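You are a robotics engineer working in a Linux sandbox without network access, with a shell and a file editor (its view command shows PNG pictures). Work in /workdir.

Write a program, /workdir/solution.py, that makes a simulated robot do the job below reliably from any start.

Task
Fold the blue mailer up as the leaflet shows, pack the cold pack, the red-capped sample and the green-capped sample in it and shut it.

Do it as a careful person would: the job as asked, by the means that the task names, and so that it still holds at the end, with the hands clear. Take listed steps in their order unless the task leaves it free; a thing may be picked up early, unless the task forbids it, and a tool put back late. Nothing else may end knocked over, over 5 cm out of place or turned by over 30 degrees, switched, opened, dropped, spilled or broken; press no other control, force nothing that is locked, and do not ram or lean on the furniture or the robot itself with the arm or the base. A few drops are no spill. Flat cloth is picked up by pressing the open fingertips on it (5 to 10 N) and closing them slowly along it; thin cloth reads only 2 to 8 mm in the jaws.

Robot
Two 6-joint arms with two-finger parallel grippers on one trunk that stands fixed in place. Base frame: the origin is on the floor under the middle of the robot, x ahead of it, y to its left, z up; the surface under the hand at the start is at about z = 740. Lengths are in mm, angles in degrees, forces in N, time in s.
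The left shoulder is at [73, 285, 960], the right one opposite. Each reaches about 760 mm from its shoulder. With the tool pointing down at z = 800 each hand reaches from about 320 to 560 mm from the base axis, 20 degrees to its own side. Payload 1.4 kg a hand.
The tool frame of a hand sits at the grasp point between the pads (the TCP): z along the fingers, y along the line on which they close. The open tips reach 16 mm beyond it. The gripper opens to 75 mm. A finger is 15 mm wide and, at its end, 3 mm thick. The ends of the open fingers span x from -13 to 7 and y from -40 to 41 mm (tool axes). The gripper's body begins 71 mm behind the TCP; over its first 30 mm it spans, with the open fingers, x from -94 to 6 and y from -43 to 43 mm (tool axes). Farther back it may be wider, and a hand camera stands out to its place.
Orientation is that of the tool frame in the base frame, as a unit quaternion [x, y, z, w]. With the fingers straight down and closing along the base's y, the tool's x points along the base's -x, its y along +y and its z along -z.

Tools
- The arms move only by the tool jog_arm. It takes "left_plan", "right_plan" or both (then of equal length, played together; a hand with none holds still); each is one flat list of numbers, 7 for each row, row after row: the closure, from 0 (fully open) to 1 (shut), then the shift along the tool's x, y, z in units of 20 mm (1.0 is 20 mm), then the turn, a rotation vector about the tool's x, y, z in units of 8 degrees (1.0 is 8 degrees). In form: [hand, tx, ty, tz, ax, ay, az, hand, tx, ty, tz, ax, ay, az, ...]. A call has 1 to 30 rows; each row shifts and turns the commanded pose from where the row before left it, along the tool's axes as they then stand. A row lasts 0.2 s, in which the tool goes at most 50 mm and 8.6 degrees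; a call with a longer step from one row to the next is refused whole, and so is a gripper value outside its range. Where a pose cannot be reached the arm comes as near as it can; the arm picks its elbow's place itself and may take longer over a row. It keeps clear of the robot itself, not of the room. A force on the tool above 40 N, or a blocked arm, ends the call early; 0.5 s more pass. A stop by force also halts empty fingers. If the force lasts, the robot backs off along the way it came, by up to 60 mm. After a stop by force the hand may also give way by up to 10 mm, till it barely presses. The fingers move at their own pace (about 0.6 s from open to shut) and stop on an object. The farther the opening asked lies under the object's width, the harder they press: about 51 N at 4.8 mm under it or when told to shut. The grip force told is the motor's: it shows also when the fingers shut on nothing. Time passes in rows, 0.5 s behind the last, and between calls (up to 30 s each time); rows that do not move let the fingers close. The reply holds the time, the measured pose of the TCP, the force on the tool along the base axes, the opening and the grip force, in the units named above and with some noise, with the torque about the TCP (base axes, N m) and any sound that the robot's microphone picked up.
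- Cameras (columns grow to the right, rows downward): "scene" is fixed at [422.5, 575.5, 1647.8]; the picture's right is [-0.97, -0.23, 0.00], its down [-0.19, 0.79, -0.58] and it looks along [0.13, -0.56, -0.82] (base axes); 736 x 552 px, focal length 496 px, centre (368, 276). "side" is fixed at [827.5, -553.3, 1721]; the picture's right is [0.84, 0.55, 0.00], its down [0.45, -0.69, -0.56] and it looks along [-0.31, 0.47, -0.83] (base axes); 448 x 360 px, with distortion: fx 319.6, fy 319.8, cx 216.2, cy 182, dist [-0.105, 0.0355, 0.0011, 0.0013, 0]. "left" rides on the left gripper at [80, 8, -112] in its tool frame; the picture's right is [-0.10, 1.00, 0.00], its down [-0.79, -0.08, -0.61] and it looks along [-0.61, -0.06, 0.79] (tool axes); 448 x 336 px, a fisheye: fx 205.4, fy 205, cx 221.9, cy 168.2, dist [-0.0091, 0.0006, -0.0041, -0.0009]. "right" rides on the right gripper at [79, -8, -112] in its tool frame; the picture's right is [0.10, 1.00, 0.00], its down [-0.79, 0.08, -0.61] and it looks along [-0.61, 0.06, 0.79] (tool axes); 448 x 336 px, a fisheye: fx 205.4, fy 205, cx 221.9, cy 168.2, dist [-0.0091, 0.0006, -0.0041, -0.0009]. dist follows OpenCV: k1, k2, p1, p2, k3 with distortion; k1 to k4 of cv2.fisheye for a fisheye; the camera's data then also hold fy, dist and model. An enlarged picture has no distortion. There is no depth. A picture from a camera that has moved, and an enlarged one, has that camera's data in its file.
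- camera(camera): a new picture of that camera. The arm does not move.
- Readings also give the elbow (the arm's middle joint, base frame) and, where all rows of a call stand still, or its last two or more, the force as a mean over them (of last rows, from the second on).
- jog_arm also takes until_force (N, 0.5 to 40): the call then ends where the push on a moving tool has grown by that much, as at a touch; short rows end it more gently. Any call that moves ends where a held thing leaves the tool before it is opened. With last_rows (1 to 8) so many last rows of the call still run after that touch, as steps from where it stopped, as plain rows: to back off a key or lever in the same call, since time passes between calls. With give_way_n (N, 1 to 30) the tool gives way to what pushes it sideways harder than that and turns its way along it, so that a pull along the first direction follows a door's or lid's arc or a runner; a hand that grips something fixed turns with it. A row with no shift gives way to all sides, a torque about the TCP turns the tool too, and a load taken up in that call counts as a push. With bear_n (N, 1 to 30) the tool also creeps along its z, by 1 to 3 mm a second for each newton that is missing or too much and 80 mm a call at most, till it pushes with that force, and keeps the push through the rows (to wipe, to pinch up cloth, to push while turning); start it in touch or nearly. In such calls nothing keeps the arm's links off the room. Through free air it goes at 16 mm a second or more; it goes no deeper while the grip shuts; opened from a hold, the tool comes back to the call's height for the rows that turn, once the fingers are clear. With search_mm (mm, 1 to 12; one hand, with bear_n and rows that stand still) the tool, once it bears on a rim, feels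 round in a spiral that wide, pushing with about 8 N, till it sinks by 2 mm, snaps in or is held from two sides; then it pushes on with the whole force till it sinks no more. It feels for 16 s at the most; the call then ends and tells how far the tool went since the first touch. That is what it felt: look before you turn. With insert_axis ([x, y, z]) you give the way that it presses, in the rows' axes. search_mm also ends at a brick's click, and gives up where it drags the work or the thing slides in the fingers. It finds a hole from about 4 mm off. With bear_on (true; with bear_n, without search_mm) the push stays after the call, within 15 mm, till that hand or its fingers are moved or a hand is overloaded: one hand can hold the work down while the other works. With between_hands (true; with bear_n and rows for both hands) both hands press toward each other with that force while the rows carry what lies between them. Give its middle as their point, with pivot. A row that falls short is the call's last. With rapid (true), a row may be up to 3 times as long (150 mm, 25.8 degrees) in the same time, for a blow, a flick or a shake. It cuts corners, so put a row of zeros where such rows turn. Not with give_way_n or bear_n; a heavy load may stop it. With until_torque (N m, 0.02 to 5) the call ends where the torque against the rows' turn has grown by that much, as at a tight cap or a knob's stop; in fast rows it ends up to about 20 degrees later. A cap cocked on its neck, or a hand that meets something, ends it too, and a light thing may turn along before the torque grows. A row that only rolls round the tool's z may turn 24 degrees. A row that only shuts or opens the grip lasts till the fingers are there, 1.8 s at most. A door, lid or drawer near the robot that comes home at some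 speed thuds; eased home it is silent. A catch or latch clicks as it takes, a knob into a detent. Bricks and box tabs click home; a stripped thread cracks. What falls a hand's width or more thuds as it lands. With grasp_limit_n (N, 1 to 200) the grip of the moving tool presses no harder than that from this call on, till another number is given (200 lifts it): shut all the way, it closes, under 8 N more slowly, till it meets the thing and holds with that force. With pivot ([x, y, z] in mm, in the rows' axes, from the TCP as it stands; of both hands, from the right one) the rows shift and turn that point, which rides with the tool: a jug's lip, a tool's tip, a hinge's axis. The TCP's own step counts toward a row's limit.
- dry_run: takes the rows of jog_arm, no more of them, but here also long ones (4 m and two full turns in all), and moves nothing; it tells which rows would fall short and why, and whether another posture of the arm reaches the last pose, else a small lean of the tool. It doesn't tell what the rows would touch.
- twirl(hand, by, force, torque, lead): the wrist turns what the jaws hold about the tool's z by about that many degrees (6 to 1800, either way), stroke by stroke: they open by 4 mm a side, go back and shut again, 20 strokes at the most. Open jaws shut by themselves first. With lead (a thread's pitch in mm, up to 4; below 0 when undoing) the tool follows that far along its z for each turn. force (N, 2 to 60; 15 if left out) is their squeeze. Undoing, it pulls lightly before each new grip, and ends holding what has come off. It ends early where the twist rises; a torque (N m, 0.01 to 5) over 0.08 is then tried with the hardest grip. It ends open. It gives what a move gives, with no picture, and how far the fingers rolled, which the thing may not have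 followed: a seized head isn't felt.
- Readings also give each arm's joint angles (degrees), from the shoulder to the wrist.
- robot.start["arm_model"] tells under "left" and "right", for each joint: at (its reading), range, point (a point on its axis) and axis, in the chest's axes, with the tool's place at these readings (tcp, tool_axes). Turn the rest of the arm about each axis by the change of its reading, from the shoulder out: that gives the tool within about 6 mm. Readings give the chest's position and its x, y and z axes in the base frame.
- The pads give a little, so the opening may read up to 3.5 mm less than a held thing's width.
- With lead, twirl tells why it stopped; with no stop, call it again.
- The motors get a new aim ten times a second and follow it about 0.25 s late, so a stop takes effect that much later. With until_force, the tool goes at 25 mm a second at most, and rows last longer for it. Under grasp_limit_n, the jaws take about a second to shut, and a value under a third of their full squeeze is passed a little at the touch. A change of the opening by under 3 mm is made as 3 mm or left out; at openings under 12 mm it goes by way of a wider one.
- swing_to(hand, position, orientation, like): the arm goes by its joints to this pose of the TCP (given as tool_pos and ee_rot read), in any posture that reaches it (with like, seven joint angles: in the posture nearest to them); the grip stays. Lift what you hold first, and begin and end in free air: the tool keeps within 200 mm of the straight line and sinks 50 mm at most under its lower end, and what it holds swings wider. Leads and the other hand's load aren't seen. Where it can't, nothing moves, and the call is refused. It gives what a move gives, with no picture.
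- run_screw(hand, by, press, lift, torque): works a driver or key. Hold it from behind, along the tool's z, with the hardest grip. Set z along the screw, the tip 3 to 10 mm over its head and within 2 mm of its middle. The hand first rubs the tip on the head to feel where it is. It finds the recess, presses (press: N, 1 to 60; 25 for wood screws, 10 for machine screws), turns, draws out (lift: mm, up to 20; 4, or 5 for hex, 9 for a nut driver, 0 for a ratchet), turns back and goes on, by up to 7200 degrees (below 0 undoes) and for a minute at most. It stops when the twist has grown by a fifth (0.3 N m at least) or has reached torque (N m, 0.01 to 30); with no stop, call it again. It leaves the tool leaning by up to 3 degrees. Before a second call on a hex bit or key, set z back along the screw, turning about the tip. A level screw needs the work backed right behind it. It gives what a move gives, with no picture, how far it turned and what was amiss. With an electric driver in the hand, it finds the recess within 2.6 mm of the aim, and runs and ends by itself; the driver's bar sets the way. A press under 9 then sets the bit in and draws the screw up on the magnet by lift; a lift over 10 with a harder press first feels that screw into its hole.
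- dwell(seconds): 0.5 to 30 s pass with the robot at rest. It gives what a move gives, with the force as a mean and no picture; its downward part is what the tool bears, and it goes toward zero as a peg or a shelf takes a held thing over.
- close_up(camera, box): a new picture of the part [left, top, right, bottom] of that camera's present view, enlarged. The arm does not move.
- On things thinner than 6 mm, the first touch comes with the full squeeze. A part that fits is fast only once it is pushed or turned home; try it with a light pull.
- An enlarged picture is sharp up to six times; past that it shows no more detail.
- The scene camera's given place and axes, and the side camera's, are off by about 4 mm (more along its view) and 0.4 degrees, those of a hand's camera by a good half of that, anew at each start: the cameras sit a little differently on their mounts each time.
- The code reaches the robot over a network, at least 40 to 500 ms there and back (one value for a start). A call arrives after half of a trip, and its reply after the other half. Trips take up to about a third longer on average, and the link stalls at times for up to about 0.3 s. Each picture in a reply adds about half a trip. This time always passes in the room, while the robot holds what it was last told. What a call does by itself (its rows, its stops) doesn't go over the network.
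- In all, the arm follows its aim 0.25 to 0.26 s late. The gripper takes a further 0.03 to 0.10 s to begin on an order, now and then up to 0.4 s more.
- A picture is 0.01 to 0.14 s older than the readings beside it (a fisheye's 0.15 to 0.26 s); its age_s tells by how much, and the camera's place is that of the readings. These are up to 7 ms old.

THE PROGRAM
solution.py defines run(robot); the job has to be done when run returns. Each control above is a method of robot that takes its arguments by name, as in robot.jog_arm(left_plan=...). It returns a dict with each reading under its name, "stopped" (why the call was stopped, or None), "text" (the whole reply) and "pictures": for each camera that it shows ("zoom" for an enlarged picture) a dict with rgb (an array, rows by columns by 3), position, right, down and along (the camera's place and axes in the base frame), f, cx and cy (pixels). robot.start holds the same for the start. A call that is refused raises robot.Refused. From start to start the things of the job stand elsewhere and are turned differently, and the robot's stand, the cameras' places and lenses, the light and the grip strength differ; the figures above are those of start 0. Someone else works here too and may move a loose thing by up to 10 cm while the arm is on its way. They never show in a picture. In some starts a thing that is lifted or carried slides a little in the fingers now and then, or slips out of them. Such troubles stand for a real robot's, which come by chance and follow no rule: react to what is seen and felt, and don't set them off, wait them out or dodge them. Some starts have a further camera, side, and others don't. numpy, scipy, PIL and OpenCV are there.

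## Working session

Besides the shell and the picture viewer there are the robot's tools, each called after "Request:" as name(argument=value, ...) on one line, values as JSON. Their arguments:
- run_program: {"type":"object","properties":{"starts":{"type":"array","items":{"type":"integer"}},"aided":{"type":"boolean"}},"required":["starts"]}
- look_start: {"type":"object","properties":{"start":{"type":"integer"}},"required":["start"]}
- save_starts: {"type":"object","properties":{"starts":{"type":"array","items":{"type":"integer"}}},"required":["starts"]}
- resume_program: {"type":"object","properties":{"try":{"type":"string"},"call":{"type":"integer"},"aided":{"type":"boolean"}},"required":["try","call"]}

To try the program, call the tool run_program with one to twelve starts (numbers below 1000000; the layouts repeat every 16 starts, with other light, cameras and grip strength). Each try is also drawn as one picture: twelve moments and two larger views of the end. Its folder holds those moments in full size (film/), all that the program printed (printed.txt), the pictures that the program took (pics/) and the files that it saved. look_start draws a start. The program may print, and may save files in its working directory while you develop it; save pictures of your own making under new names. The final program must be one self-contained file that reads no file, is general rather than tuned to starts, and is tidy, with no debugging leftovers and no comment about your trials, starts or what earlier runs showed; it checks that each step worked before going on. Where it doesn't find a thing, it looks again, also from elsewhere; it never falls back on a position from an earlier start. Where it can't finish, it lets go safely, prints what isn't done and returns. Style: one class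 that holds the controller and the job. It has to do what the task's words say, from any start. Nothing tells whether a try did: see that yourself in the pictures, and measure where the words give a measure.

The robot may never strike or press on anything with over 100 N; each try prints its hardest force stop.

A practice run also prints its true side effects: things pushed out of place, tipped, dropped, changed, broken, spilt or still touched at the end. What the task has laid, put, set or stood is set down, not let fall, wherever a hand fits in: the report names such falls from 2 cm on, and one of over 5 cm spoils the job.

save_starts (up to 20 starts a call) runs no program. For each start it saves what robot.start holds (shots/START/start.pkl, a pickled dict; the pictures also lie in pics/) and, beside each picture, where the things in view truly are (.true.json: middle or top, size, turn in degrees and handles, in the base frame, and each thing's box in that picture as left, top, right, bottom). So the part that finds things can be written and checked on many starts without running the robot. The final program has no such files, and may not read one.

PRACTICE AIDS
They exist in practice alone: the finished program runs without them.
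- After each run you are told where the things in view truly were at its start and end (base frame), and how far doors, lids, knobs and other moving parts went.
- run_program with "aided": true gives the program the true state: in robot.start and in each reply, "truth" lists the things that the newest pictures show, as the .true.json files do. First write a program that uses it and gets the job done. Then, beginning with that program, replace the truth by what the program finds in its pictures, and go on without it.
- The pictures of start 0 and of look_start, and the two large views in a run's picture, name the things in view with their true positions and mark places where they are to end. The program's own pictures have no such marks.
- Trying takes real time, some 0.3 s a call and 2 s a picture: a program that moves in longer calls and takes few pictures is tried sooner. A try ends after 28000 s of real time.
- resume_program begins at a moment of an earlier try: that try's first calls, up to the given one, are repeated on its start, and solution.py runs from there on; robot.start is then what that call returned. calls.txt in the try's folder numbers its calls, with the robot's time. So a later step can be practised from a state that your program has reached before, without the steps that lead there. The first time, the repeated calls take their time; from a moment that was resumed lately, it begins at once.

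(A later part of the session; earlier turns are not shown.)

```bash
cd /workdir && ls && wc -l src/*.py mailer.py
```

```text
__pycache__
build.sh
calls.sh
core.py
ctl.py
dev.py
dry.py
e1.py
fing.py
fitfk.py
full.sh
geo.py
geo0.py
go.sh
id1.py
id2.py
id3.py
id4.py
id5.py
id6.py
ik1.py
job.py
kin.py
last.sh
lg.sh
lib0.py
lk.py
log.txt
mailer.py
mk.py
mont.py
old
pics
rect.py
runs
sh.sh
shots
solution.py
src
start0
t1.py
t10.py
t2.py
t3.py
t4.py
t5.py
t6.py
t7.py
t8.py
t9.py
u1.py
u10.py
u2.py
u3.py
u4.py
u5.py
u6.py
u7.py
u8.py
u9.py
vis0.py
   309 src/a_geometry.py
   239 src/b_arms.py
   221 src/c_eyes.py
   331 src/d_fold.py
   131 src/e_pack.py
   171 src/f_shut.py
  1404 mailer.py
  2806 total
Fingers thicken OUTWARD (23 at base); racks cross the middle. In-box hand centre |y|<=38. Wings go down at y=+-71..88 -> keep items within |y|<=62: 2+1 stack. Tuck window 104..113.6 (stop = wings' front edges). Box+items only ~2.2N: every lid op needs holder or self-balanced force. Side posture roll=-90 (camera down, blade up) has good reach at rise 30-45.
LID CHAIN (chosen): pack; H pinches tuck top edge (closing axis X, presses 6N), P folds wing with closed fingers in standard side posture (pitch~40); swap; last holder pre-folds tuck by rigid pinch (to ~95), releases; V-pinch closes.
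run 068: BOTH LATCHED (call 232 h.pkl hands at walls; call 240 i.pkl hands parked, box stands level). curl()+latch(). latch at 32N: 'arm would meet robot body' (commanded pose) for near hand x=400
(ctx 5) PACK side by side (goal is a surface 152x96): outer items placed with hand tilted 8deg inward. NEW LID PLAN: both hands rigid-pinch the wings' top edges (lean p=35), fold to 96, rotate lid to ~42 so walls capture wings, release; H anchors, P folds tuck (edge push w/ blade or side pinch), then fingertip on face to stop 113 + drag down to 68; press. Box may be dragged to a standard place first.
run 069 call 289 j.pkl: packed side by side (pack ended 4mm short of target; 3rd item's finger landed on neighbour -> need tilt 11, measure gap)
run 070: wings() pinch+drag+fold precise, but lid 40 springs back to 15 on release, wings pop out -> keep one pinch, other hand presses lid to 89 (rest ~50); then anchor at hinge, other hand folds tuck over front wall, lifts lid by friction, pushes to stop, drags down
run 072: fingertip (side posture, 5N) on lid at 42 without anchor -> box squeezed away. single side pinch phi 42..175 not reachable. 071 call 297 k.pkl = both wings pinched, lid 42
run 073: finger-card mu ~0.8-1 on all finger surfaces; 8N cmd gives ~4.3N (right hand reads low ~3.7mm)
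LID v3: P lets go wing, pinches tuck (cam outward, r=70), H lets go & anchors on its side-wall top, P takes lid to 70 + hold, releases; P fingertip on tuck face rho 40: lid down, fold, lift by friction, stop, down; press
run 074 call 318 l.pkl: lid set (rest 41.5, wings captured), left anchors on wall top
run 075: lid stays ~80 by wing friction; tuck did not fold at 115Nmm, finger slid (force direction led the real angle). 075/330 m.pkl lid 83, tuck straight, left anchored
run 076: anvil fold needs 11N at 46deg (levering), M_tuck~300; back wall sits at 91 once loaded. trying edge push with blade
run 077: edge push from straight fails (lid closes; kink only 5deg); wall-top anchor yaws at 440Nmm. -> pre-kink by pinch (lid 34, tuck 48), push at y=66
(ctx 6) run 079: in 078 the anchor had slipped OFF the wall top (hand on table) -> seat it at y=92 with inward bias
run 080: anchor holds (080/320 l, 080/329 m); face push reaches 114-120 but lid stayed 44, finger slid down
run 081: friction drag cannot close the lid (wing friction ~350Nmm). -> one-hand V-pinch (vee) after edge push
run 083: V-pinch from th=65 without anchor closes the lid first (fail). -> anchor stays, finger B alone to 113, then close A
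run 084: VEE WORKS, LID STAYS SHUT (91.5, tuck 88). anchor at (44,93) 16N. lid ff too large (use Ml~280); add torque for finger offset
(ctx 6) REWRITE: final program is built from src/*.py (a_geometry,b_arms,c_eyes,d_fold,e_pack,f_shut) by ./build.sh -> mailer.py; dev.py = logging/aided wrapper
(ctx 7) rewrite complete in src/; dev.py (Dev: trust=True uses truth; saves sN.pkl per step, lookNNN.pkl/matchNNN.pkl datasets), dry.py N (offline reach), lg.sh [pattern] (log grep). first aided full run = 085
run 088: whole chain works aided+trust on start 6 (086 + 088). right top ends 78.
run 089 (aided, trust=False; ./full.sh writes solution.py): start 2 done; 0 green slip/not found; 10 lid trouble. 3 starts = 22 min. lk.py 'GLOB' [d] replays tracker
```

```bash
cd /workdir && cat src/a_geometry.py src/b_arms.py
```

```text
"""Fold the blue mailer, pack the cold pack and both samples in it, and shut it.

Lengths are in mm, angles in degrees, forces in N and torques in N mm. The box frame has its origin on the table under
the middle of the mailer's floor, x toward the lid, y to the left and z up. The arms are soft, so each aim carries the
wrench that the hand is to exert there, and the command is set beyond the aim by as much as that wrench bends the arm.
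"""
import re
from collections import namedtuple
from contextlib import suppress
from functools import lru_cache, partial
from operator import itemgetter

import cv2
import numpy as np
from numpy.linalg import norm
from scipy.optimize import least_squares
from scipy.spatial import cKDTree
from scipy.spatial.transform import Rotation

HANDS = ("left", "right")
SIDE = {"left": 1, "right": -1}
OTHER = {"left": "right", "right": "left"}
TABLE = 740.0
Aim = namedtuple("Aim", "tip axes gap wrench", defaults=(0, np.zeros(6)))


def vec(*values):
    return np.array(values, float)


def unit(v):
    return v / (norm(v, axis=-1, keepdims=True) + 1e-12)


def dot(a, b):
    return np.sum(a * b, -1)


def cos(degrees):
    return np.cos(np.radians(degrees))


def sin(degrees):
    return np.sin(np.radians(degrees))


def turn(v):
    """Rotation matrix of a rotation vector in degrees."""
    return cv2.Rodrigues(np.radians(v))[0]


def turn_of(R):
    """Rotation vector, in degrees, of a matrix or a stack of them."""
    return np.degrees(Rotation.from_matrix(R).as_rotvec())


def about(axis, degrees):
    """Rotation, or a stack of them, about a coordinate axis."""
    i, j = (axis + 1) % 3, (axis + 2) % 3
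    R = np.zeros(np.shape(degrees) + (3, 3))
    R[..., axis, axis] = 1
    R[..., i, i] = R[..., j, j] = cos(degrees)
    R[..., j, i], R[..., i, j] = sin(degrees), -sin(degrees)
    return R


def apply(R, v):
    return (R @ np.asarray(v, float)[..., None])[..., 0]


def between(make, *keys):
    """The aims that a function makes of values running evenly from each key to the next."""
    keys = np.array(keys, float)
    return [make(*(a + (b - a) * t)) for a, b in zip(keys, keys[1:]) for t in np.linspace(0, 1, 6)[1:]]


X, Y, Z = 0, 1, 2
AHEAD, LEFT, UP = np.eye(3)
DOWN = np.diag([-1.0, 1.0, -1.0])
TIP = vec(0, 0, 16)

# The arm with its upper arm upright and its forearm and tool pointing ahead.
JOINT_AXES = (Z, Y, Y, Y, Z, X)
LINKS = vec([20, 0, 41], [0, 0, 264], [245, 0, 60], [74, 0, 0], [35.3, 0, 0], [131, 0, -44])
FLANGE = vec([0, 0, 1], [0, 1, 0], [-1, 0, 0])
LOW, HIGH = vec(-148, -88, -88, -88, -88, -118), vec(148, 118, 85, 88, 88, 118)
STIFFNESS = np.radians(vec(80, 80, 80, 10, 10, 10) * 1000)
# An arm's errors: joint offsets, shift and turn of its base, shift and turn of its camera, wrist sag and backlash.
USUAL_ERRORS = np.r_[np.zeros(18), .6, .18, .05, .08]
ERROR_SPREAD = np.r_[[3] * 6, [6] * 3, [1] * 3, [4] * 3, [.3] * 3, .4, .06, .04, .04]
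BACKLASH = [19, 20, 20, 21, 21, 21]
USUAL_FRICTION = vec(.22, .9, .55, .5, .5, .45)
# The hand's corners must stay ahead of the trunk's beam or above it.
BEAM_FRONT, BEAM_TOP = 186, 892
CORNERS = vec([0, 0, 0], [82, 0, -130], *[[x, y, -90] for x in (-94, 6) for y in (-43, 43)])

# Where the box stands best for folding (to either side of the middle) and for shutting.
WORK_PLACE, SHUT_PLACE = vec(415, 60), vec(435, 0)
# The things to pack: length, width and height.
PACK, RED, GREEN = "cold pack", "red-capped sample", "green-capped sample"
SIZES = {PACK: (90, 52, 16), RED: (88, 46, 17), GREEN: (88, 46, 17)}
CARRIER = {PACK: "left", RED: "right", GREEN: "right"}
CARRY_PITCH, GRIP = 27, vec(-7, 0, 7)
SEEN = .55

# Postures from which a hand views the flat blank: place in the box frame (y toward its own side), rise, roll and pitch.
POSTURES = ((-40, 130, 130, 85, -20, 10), (-90, 170, 80, 60, 0, 10), (-70, 40, 100, 80, 0, 0), (-110, 30, 110, 65, -80, 10),
            (10, 90, 120, 85, 35, 10), (-80, 90, 100, 90, 0, 30), (20, 230, 90, 80, -50, 15), (-60, 40, 170, 70, -70, 30),
            (0, -10, 100, 70, 15, 5), (50, 150, 90, 60, -25, 0), (-80, 150, 150, 50, 0, 20), (-10, 290, 100, 90, -70, 20))


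def forward(hand, q):
    """Nominal tool place and axes at joint angles (or a stack of them), with each joint's place and axis."""
    p, R, joints = vec(60, 300 * SIDE[hand], 919) + 0 * q[..., :3], np.eye(3), []
    for i, axis in enumerate(JOINT_AXES):
        R = R @ about(axis, q[..., i])
        joints.append((p, R[..., axis]))
        p = p + R @ LINKS[i]
    return p, R @ FLANGE, joints


def inverse(hand, p, R):
    """Nominal joint angles of a tool pose (or a stack of them), and by how many degrees they keep within reach."""
    wrist = p - apply(R, (44, 0, 166.3)) - (60, 300 * SIDE[hand], 960)
    yaw = np.degrees(np.arctan2(wrist[..., 1], wrist[..., 0]))
    M = about(Z, -yaw) @ R @ FLANGE.T
    pitch = (np.degrees(np.arctan2(-M[..., 2, 0], M[..., 0, 0])) + 115) % 360 - 115
    sway = np.degrees(np.arcsin(np.clip(M[..., 1, 0], -1, 1)))
    roll = np.degrees(np.arctan2(-M[..., 1, 2], M[..., 1, 1]))
    out, up = norm(wrist[..., :2], axis=-1) - 20 - 74 * cos(pitch), wrist[..., 2] + 74 * sin(pitch)
    upper, fore = norm(LINKS[1]), norm(LINKS[2])
    stretch = (out ** 2 + up ** 2 - upper ** 2 - fore ** 2) / (2 * upper * fore)
    bend = np.degrees(np.arccos(np.clip(stretch, -1, 1)))
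    shoulder = np.degrees(np.arctan2(out, up) - np.arctan2(fore * sin(bend), upper + fore * cos(bend)))
    elbow = bend - np.degrees(np.arctan2(LINKS[2, 0], LINKS[2, 2]))
    q = np.stack([yaw, shoulder, elbow, pitch - shoulder - elbow, sway, roll], -1)
    room = np.minimum(np.minimum(q - LOW, HIGH - q).min(-1), bend - 12 - 500 * np.maximum(stretch - 1, 0))
    return q, room


def levers(hand, q):
    """Torque at each joint for each unit of force and torque at the fingertips."""
    p, R, joints = forward(hand, q)
    tip = p + apply(R, TIP)
    return np.stack([np.concatenate([np.cross(axis, tip - place), axis], -1) for place, axis in joints], -2)


def sag(hand, q):
    """How the gripper's weight loads the wrist's joints."""
    p, R, joints = forward(hand, q)
    weight, load = p + apply(R, (-40, 0, -90)), np.zeros(q.shape)
    for i in (3, 4):
        load[..., i] = dot(np.cross(weight - joints[i][0], -UP), joints[i][1]) / 150
    return load


def tool(along, camera):
    """Tool axes with the fingers along one direction and the camera toward another."""
    z = unit(vec(*along))
    x = unit(vec(*camera) - z * (vec(*camera) @ z))
    return np.array([x, np.cross(z, x), z]).T


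def side_tool(side, rise, roll=0, pitch=0):
    """Tool axes that come in from one side at this rise; roll turns the camera inward, pitch points the fingers ahead."""
    return about(Y, -pitch) @ about(X, -side * (90 - rise)) @ about(Z, side * roll) @ DOWN


def extent(R, direction):
    """How far the shut fingertips stand out from their middle in a direction."""
    return 5.75 * abs(R[:, 0] @ direction) + 2 * abs(R[:, 1] @ direction)


@lru_cache(None)
def hand_balls(hand, gap):
    """The gripper as balls (x, y, z, radius) in tool axes, from the fingertips."""
    balls = [(x, y, -90, 13) for x in np.linspace(-84, -4, 6) for y in np.linspace(-33, 33, 5)]
    balls += [(-44, 0, z, 30) for z in range(-116, -190, -18)]
    balls += [(x, 8 * SIDE[hand], -130, 7) for x in range(-10, 70, 10)] + [(82, 8 * SIDE[hand], -130, 17)]
    for back in (1, 7, 14, 22, 31, 41, 51, 61, 70):
        blade, half = np.interp(back, (0, 51, 61, 68), (-5.5, -52, -70, -95)), np.interp(back, (0, 29, 71), (1.5, 3, 11.5))
        for x in np.linspace(blade + half, 6 - half, 2 + int(-blade / 11)):
            balls += [(x, finger * (gap / 2 + half), -back, half) for finger in (1, -1)]
    return np.array(balls)


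# The blank as it lies flat: each panel's parent, its crease (a point and the axis) and its outline, counterclockwise.
PANELS = {
    "floor": (None, None, None, [(-61.5, -98.3), (61.5, -98.3), (61.5, 98.3), (-61.5, 98.3)]),
    "front": ("floor", (-61.5, 0), (0, 1), [(-61.5, 95.6), (-134.4, 95.6), (-134.4, 11), (-126.6, 7.8), (-123.4, 0),
                                            (-126.6, -7.8), (-134.4, -11), (-134.4, -95.6), (-61.5, -95.6)]),
    "back": ("floor", (61.5, 0), (0, -1), [(61.5, -95.6), (134.5, -95.6), (134.5, 95.6), (61.5, 95.6)]),
    "lid": ("back", (134.5, 0), (0, -1), [(134.5, -88), (255.5, -88), (255.5, 88), (134.5, 88)]),
    "tuck": ("lid", (255.5, 0), (0, -1), [(255.5, -83.6), (300, -83.6), (316, -77), (322.4, -61), (322.4, 61), (316, 77),
                                          (300, 83.6), (255.5, 83.6)]),
    **{(name, side): (parent if parent in ("floor", "front", "back", "lid") else (parent, side), (0, y * side), (side, 0),
                      [(u, v * side) for u, v in outline[::side]])
       for side in (1, -1) for name, parent, y, outline in (
           ("front ear", "front", 95, [(-65, 95), (-69, 152.4), (-116, 152.4), (-130.4, 127.6), (-132.8, 95)]),
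           ("back ear", "back", 95, [(132.8, 95), (130.4, 127.6), (116, 152.4), (69, 152.4), (65, 95)]),
           ("wing", "lid", 88, [(248.8, 88), (226.8, 152.4), (189.6, 152.4), (167, 135.6), (151, 119.6), (142, 105.6),
                                (138.4, 88)]),
           ("outer", "floor", 98.3, [(62.8, 98.3), (62.8, 171.3), (-62.8, 171.3), (-62.8, 98.3)]),
           ("top", "outer", 171.3, [(60, 171.3), (60, 178), (-60, 178), (-60, 171.3)]),
           ("inner", "top", 178, [(59, 178), (56, 250), (44, 250), (44, 253), (21, 253), (21, 250), (-21, 250), (-21, 253),
                                  (-44, 253), (-44, 250), (-56, 250), (-59, 178)]))}}
NAMES = list(PANELS)
CHART_CORNER = vec(-140, -260)


def lie(panel, folds):
    """Rotation and shift that take a panel's middle plane from the flat blank to its place in the box frame."""
    parent, point, axis, _ = PANELS[panel]
    if parent is None:
        return np.eye(3), vec(0, 0, 1.5)
    R, shift = lie(parent, folds)
    Q, point = turn(vec(*axis, 0) * folds.get(panel, 0)), vec(*point, 0)
    return R @ Q, shift + R @ (point - Q @ point)


def folded(folds):
    """The rotations and the shifts of all panels."""
    return tuple(map(np.array, zip(*(lie(panel, folds) for panel in NAMES))))


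def crease(stiffness, angle, rest=0):
    """Torque that holds a crease at an angle."""
    return stiffness * max(0, min(angle - rest, .38 * angle + 3.5))


def chart():
    """A map of the flat blank, in millimetres, of the panel that each point belongs to."""
    owner = np.full((520, 470), -1, np.int16)
    for k, panel in enumerate(NAMES):
        cv2.fillPoly(owner, [np.round((PANELS[panel][3] - CHART_CORNER - .5) * 8).astype(np.int32)], k, shift=3)
    return owner


CHART = chart()


def owner(points):
    cell = np.clip(points[..., :2] - CHART_CORNER, 0, (469, 519)).astype(int)
    return CHART[cell[..., 1], cell[..., 0]]


def rims(spacing=7):
    """Points along all outlines: their panels, places, outward directions, and whether the card is cut there."""
    found = []
    for k, panel in enumerate(NAMES):
        corners = [vec(*corner, 0) for corner in PANELS[panel][3]]
        joined = [i for i, name in enumerate(NAMES) if name == PANELS[panel][0] or PANELS[name][0] == panel]
        for a, b in zip(corners, corners[1:] + corners[:1]):
            count, out = round(norm(b - a) / spacing), unit(np.cross(b - a, UP))
            for i in range(count):
                point = a + (b - a) * (i + .5) / count
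                found.append((k, point, out, owner(point + 2 * out) not in joined))
    return tuple(map(np.array, zip(*found)))


RIM_PANEL, RIM_POINT, RIM_OUT, RIM_CUT = rims()
FACE_POINT = np.array([p for p in np.mgrid[-131:322:9, -247:250:9, 0:1].reshape(3, -1).T if owner(p) >= 0], float)
FACE_PANEL = owner(FACE_POINT)


def first_hit(eye, points, turns, shifts):
    """Where the rays from an eye to points first meet a panel, as a share of the way there; infinite if nowhere."""
    start, way = np.einsum("kji,kj->ki", turns, eye - shifts)[:, None], (points - eye) @ turns
    share = -start[..., 2] / (way[..., 2] + 1e-9)
    met = (owner(start + share[..., None] * way) == np.arange(len(NAMES))[:, None]) & (share > 0)
    return np.where(met, share, np.inf).min(0)


def footprint(name):
    """Points that cover a thing's place on the table, from its middle."""
    return np.mgrid[-.5:.5:13j, -.5:.5:7j, 0:1].reshape(3, -1).T * SIZES[name]


@lru_cache(None)
def stencils(name, yaw):
    """Weights, 2 mm to the cell, for a thing's shape against its surroundings and for where its colour lies."""
    u, v = np.tensordot(about(Z, -yaw)[:2, :2], np.mgrid[-60:61:2, -60:61:2][::-1], 1)
    length, width, _ = SIZES[name]

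    def block(start, end, half, more=0):
        return np.clip((np.minimum(np.minimum(u - start, end - u), half - abs(v)) + more) / 3 + .5, 0, 1)

    parts = [(-length / 2, length / 2, width / 2)] if name == PACK else [(-length / 2, 26, width / 2), (26, length / 2, 10)]
    shape, wider = (np.max([block(*part, more) for part in parts], 0) for more in (0, 6))
    mark = block(*parts[-1], -2)
    return np.float32(shape / shape.sum() - .8 * (wider - shape) / (wider - shape).sum()), np.float32(mark / mark.sum())


def project(lens, seen):
    """Pixels of points given in a camera's axes."""
    if lens.get("model") == "fisheye":
        radius = norm(seen[..., :2], axis=-1) + 1e-9
        angle = np.minimum(np.arctan2(radius, seen[..., 2]), 1.6)
        scale = angle * np.polyval([*lens["dist"][::-1], 1], angle ** 2) / radius
    else:
        scale = 1 / np.maximum(seen[..., 2], 1)
    return seen[..., :2] * scale[..., None] * (lens["f"], lens.get("fy", lens["f"])) + (lens["cx"] - .5, lens["cy"] - .5)


def sample(image, pixels):
    """An image's values at rows of pixels; zero outside it."""
    return cv2.remap(image, pixels.astype(np.float32), None, cv2.INTER_LINEAR)


class Mailer:
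    """The controller of both arms, the tracker of the mailer, and the job."""

    def __init__(self, robot):
        self.robot, self.now, self.sounds = robot, robot.start, ""
        self.errors = {hand: USUAL_ERRORS.copy() for hand in HANDS}
        self.friction = {hand: USUAL_FRICTION.copy() for hand in HANDS}
        self.droop = {hand: np.zeros(6) for hand in HANDS}
        self.command, self.wanted, self.slip, self.goal, self.mount = {}, {}, {}, {}, {}
        self.centre, self.yaw, self.folds = vec(400, 0, TABLE), 0.0, dict.fromkeys(NAMES[1:], 0.0)
        self.near = self.far = self.load = self.calibrated = None
        self.things, self.packed = {}, {}
        for hand in HANDS:
            self.settle(hand, 75)
            (p, R), picture = self.reading(hand), robot.start["pictures"][hand]
            self.mount[hand] = (R.T @ (picture["position"] - p) - TIP,
                                R.T @ np.array([picture[axis] for axis in ("right", "down", "along")]).T)

    # The arms

    def reading(self, hand):
        return vec(*self.now[hand + "_tool_pos"]), Rotation.from_quat(self.now[hand + "_ee_rot"]).as_matrix()

    def angles(self, hand):
        return inverse(hand, *self.reading(hand))[0]

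    def opening(self, hand):
        return self.now[hand + "_finger_gap"]

    def model(self, hand, q, slip, errors=None):
        """Where the fingertips and the tool's axes truly are at joint readings q, reached in the directions of slip."""
        e = self.errors[hand] if errors is None else errors
        p, R, _ = forward(hand, q + e[:6] + e[18] * sag(hand, q) - slip * e[BACKLASH])
        Q, middle = turn(e[9:12]), vec(400, 0, TABLE)
        return apply(Q, p + apply(R, TIP) - middle) + middle + e[6:9], Q @ R

    def pose(self, hand):
        return self.model(hand, self.angles(hand), self.slip[hand])

    def solve(self, hand, aims):
        """Joint readings that put a hand at aims, and the room that they leave to its limits and to the trunk."""
        tips, axes, e = np.array([aim.tip for aim in aims]), np.array([aim.axes for aim in aims]), self.errors[hand]
        Q, middle = turn(e[9:12]), vec(400, 0, TABLE)
        q, room = inverse(hand, (tips - apply(axes, TIP) - middle - e[6:9]) @ Q + middle, Q.T @ axes)
        q = q - e[:6] - e[18] * sag(hand, q)
        p, R, _ = forward(hand, q)
        corners = p[:, None] + (CORNERS + TIP) @ R.transpose(0, 2, 1)
        beam = np.maximum(corners[..., 0] - BEAM_FRONT, corners[..., 2] - BEAM_TOP).min(1)
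        return q, np.min([room + 8, inverse(hand, p, R)[1], beam / 2], 0)

    def room(self, hand, *aims):
        return self.solve(hand, aims)[1].min()

    def settle(self, hand, gap):
        """Take the measured pose for the commanded one, as the robot does after a stop."""
        self.command[hand], self.wanted[hand], self.slip[hand] = self.reading(hand), self.angles(hand), np.zeros(6)
        self.goal[hand] = Aim(*self.pose(hand), gap)

    def spaced(self, speed, paths):
        """Paths of aims cut into equally many steps, each short enough for one row."""
        last, steps = self.goal, {hand: [] for hand in paths}
        for k in range(max(map(len, paths.values()))):
            ahead = {hand: path[min(k, len(path) - 1)] for hand, path in paths.items()}
            swing = {hand: turn_of(last[hand].axes.T @ ahead[hand].axes) for hand in paths}
            count = max(int(np.ceil(max(norm(ahead[hand].tip - last[hand].tip) / (speed * .2), .5,
                                        norm(ahead[hand].wrench[:3] - last[hand].wrench[:3]) / 2.5,
                                        norm(swing[hand]) / min(6, speed / 5)) - 1e-6)) for hand in paths)
            for hand in paths:
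                a, b = last[hand], ahead[hand]
                steps[hand] += [Aim(a.tip + (b.tip - a.tip) * t, a.axes @ turn(swing[hand] * t), a.gap + (b.gap - a.gap) * t,
                                    a.wrench + (b.wrench - a.wrench) * t) for t in np.arange(1, count + 1) / count]
            last = ahead
        return steps

    def rows(self, hand, aims):
        """One row for each aim, allowing for the wrench and the joints' friction, each with the state that it leaves."""
        q, room = self.solve(hand, aims)
        if room.min() < 1:
            raise RuntimeError(f"the {hand} hand cannot reach {aims[room.argmin()].tip.round()}")
        q = q + apply(levers(hand, q), [aim.wrench for aim in aims]) / STIFFNESS
        wanted, slip, (p, R), rows = self.wanted[hand], self.slip[hand], self.command[hand], []
        for angles, aim in zip(q, aims):
            slip, wanted = np.clip(slip + (angles - wanted) / .15, -1, 1), angles
            beyond = slip * (self.friction[hand] + self.errors[hand][BACKLASH]) + self.droop[hand]
            place, axes, _ = forward(hand, np.clip(angles + beyond, LOW, HIGH))
            shift, swing = R.T @ (place - p), turn_of(R.T @ axes)
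            shift, swing = unit(shift) * min(norm(shift), 49), unit(swing) * min(norm(swing), 8.5)
            p, R = p + R @ shift, R @ turn(swing)
            rows.append(([1 - aim.gap / 75, *shift / 20, *swing / 8], (wanted, slip, (p, R), aim)))
        return rows

    def move(self, speed, paths, grip=None, stops=2):
        """Take hands through their paths of aims; after a stop, go on from where they are."""
        steps = self.spaced(speed, paths)
        plans = {hand: self.rows(hand, aims) for hand, aims in steps.items()}
        count = len(next(iter(plans.values())))
        size = int(np.ceil(count / np.ceil(count / 30)))
        for first in range(0, count, size):
            part = {hand: rows[first:first + size] for hand, rows in plans.items()}
            call = {hand + "_plan": [float(x) for row, _ in rows for x in row] for hand, rows in part.items()}
            self.now = self.robot.jog_arm(**call, **({"grasp_limit_n": grip} if grip else {}))
            self.sounds += "".join(re.findall("heard:.*", self.now["text"]))
            if self.now["stopped"]:
                row = re.search(r"row (\d+)", self.now["stopped"])
                done = min(count - 1, first + (int(row[1]) - 1 if row else 0))
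                rest = {hand: steps[hand][done:] if hand in steps else [self.goal[hand]] for hand in HANDS}
                for hand in HANDS:
                    self.settle(hand, rest[hand][0].gap)
                if not stops:
                    raise RuntimeError("the arms were " + self.now["stopped"])
                return self.move(speed, rest, grip, stops - 1)
            for hand, rows in part.items():
                self.wanted[hand], self.slip[hand], self.command[hand], self.goal[hand] = rows[-1][1]

    def go(self, hand, speed, *aims, grip=None):
        self.move(speed, {hand: aims}, grip)

    def braced(self, hand, speed, *aims):
        """Move one hand while the other, which holds the box down, takes up its push."""
        held = self.goal[OTHER[hand]]
        self.move(speed, {hand: aims, OTHER[hand]: [held._replace(wrench=np.r_[-.8 * aim.wrench[:2], held.wrench[2:]])
                                                    for aim in aims]})

    def press_to(self, hand, aim, direction):
        """Push harder or softer along a direction until the fingertips are at the aim."""
        direction = self.axes @ direction
        for _ in range(3):
            short = (aim.tip - self.pose(hand)[0]) @ direction
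            if abs(short) < 1:
                break
            lever = levers(hand, self.angles(hand))[:, :3] @ direction
            more = np.clip(short / np.radians(lever @ (lever / STIFFNESS)), -2, 2)
            aim = aim._replace(wrench=aim.wrench + np.r_[direction * more, 0, 0, 0])
            self.braced(hand, 60, aim)

    def wait(self, seconds):
        self.now = self.robot.dwell(seconds=seconds)
        self.sounds += "".join(re.findall("heard:.*", self.now["text"]))

    def pinch(self, hand, aim, grip=30):
        """Shut the fingers at an aim, and tell whether there is card between them."""
        self.go(hand, 40, aim, grip=grip)
        self.wait(.6)
        return .8 < self.opening(hand) < 7

    def let_go(self, hand, gap, back=45):
        """Take the load off a hand, open it, and draw it back along its fingers."""
        self.go(hand, 60, self.shifted(hand), *[self.shifted(hand, gap=gap)] * 4, self.shifted(hand, back=back, gap=gap))

    def lift_off(self, hand, height=14):
        self.go(hand, 60, self.shifted(hand), self.shifted(hand, UP * height))

    # Aims and routes

    @property
    def axes(self):
        return about(Z, self.yaw)

    def at(self, place, axes, gap=0, force=(0, 0, 0), torque=(0, 0, 0), finger=0):
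        """An aim given in the box frame; with finger 1 or -1 the place is that of one fingertip."""
        offset = axes[:, 1] * finger * gap / 2
        wrench = np.r_[self.axes @ force, self.axes @ (torque + np.cross(offset, force))]
        return Aim(self.centre + self.axes @ (place - offset), self.axes @ axes, gap, wrench)

    def shifted(self, hand, shift=(0, 0, 0), back=0, gap=None):
        """A hand's present aim without its wrench, shifted in the box's axes and drawn back along the fingers."""
        tip, axes, present, _ = self.goal[hand]
        return Aim(tip + self.axes @ shift - axes[:, 2] * back, axes, present if gap is None else gap)

    def eased(self, hand, aim):
        """An aim, with the fingers leaning away from the shoulder as far as it takes to reach it."""
        axis = unit(np.cross(aim.tip - vec(60, 300 * SIDE[hand], 0), UP))
        aims = [aim._replace(axes=turn(axis * lean) @ aim.axes) for lean in range(0, 60, 3)]
        return aims[np.argmax(np.minimum(self.solve(hand, aims)[1], 9))]

    def easiest(self, hand, make, choices):
        """The first choice whose aims are well within reach, or else the one that leaves the most room."""
        return max(choices, key=lambda choice: min(12, self.room(hand, *make(choice))))

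    def balls(self, hand, aims, arm=True):
        """The gripper, and the arm, at each of some aims as balls: their middles and radii."""
        local = [hand_balls(hand, 3 * round(aim.gap / 3)) for aim in aims]
        middles, radii = np.array([aim.tip + ball[:, :3] @ aim.axes.T for aim, ball in zip(aims, local)]), local[0][:, 3]
        if arm:
            joints = [place[:, None] for place, _ in forward(hand, self.solve(hand, aims)[0])[2][1:5]]
            share = np.linspace(0, 1, 9)[:, None]
            middles = np.concatenate([middles, *(a + (b - a) * share for a, b in zip(joints, joints[1:]))], 1)
            radii = np.r_[radii, [40] * 27]
        return middles, radii

    def clearance(self, hand, aims):
        """How far a hand at each of some aims keeps from the box and the table, and a third as far from the other arm."""
        turns, shifts = folded(self.folds)
        card = self.centre + (apply(turns[FACE_PANEL], FACE_POINT) + shifts[FACE_PANEL]) @ self.axes.T
        middles, radii = self.balls(hand, aims)
        (others,), other_radii = self.balls(OTHER[hand], [self.goal[OTHER[hand]]])
        gaps = [cKDTree(card).query(middles)[0] - 3 - radii, middles[..., 2] - TABLE - radii]
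        for group in (other_radii < 20, other_radii >= 20):
            apart, nearest = cKDTree(others[group]).query(middles)
            gaps.append((apart - other_radii[group][nearest] - radii) / 3)
        return np.min(gaps, (0, 2))

    def leg(self, hand, a, b):
        """Aims from a to b with the joints turning evenly, and the fingertips on a straight line where that is in reach."""
        p, q = self.solve(hand, (a, b))[0]
        shares = np.linspace(0, 1, 2 + int(max(abs(q - p).max() / 6, norm(b.tip - a.tip) / 25)))[1:-1]
        curved = [Aim(*self.model(hand, p + (q - p) * t, np.zeros(6)), a.gap + (b.gap - a.gap) * t) for t in shares] + [b]
        straight = [aim._replace(tip=a.tip + (b.tip - a.tip) * t) for t, aim in zip(shares, curved)] + [b]
        return straight if self.room(hand, *straight) > 2 else curved

    def travel(self, hand, aim, speed=250, margin=18):
        """Go through free air to an aim, by the first of several routes that keeps clear of everything."""
        if self.goal[hand].wrench[2] < -3:
            self.lift_off(hand)
        start, best = self.shifted(hand), (-np.inf, None)
        ends = np.minimum(self.clearance(hand, (start, aim)) - 3, margin)
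        for height, out in ((0, 0), (70, 0), (110, 0), (150, 0), (150, 70), (190, 0), (110, 150), (190, 150), (240, 80), (300, 0)):
            over = [self.eased(hand, end._replace(tip=end.tip + (0, out * SIDE[hand], max(0, TABLE + height - end.tip[2]))))
                    for end in (start, aim)]
            for stops in ([start, *over, aim], [start, over[1], aim], [start, over[0], aim])[:3 if height else 1]:
                route = [step for a, b in zip(stops, stops[1:]) if norm(b.tip - a.tip) > 1 or b is aim
                         for step in self.leg(hand, a, b)]
                tips = np.array([step.tip for step in route])
                needed = np.minimum(*(least + norm(tips - end.tip, axis=1) / 6 for least, end in zip(ends, (start, aim))))
                spare = min((self.clearance(hand, route) - np.minimum(needed, margin)).min(), 50 * (self.room(hand, *route) - 2))
                best = max(best, (spare, route), key=lambda pair: pair[0])
                if spare >= 0:
                    return self.go(hand, speed, *route)
        if best[0] < -12:
            raise RuntimeError(f"the {hand} hand finds no free way to {aim.tip.round()}")
        self.go(hand, speed / 2, *best[1])

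    def park(self, hand):
        """Put a hand out of the way, from where its camera overlooks the box."""
        side = SIDE[hand]
        tip = vec(self.centre[0], self.centre[1] + 285 * side, TABLE + 150)
        if norm(tip - self.goal[hand].tip) > 15:
            self.travel(hand, self.eased(hand, Aim(tip, side_tool(side, 55, roll=-10, pitch=30), self.goal[hand].gap)))
```

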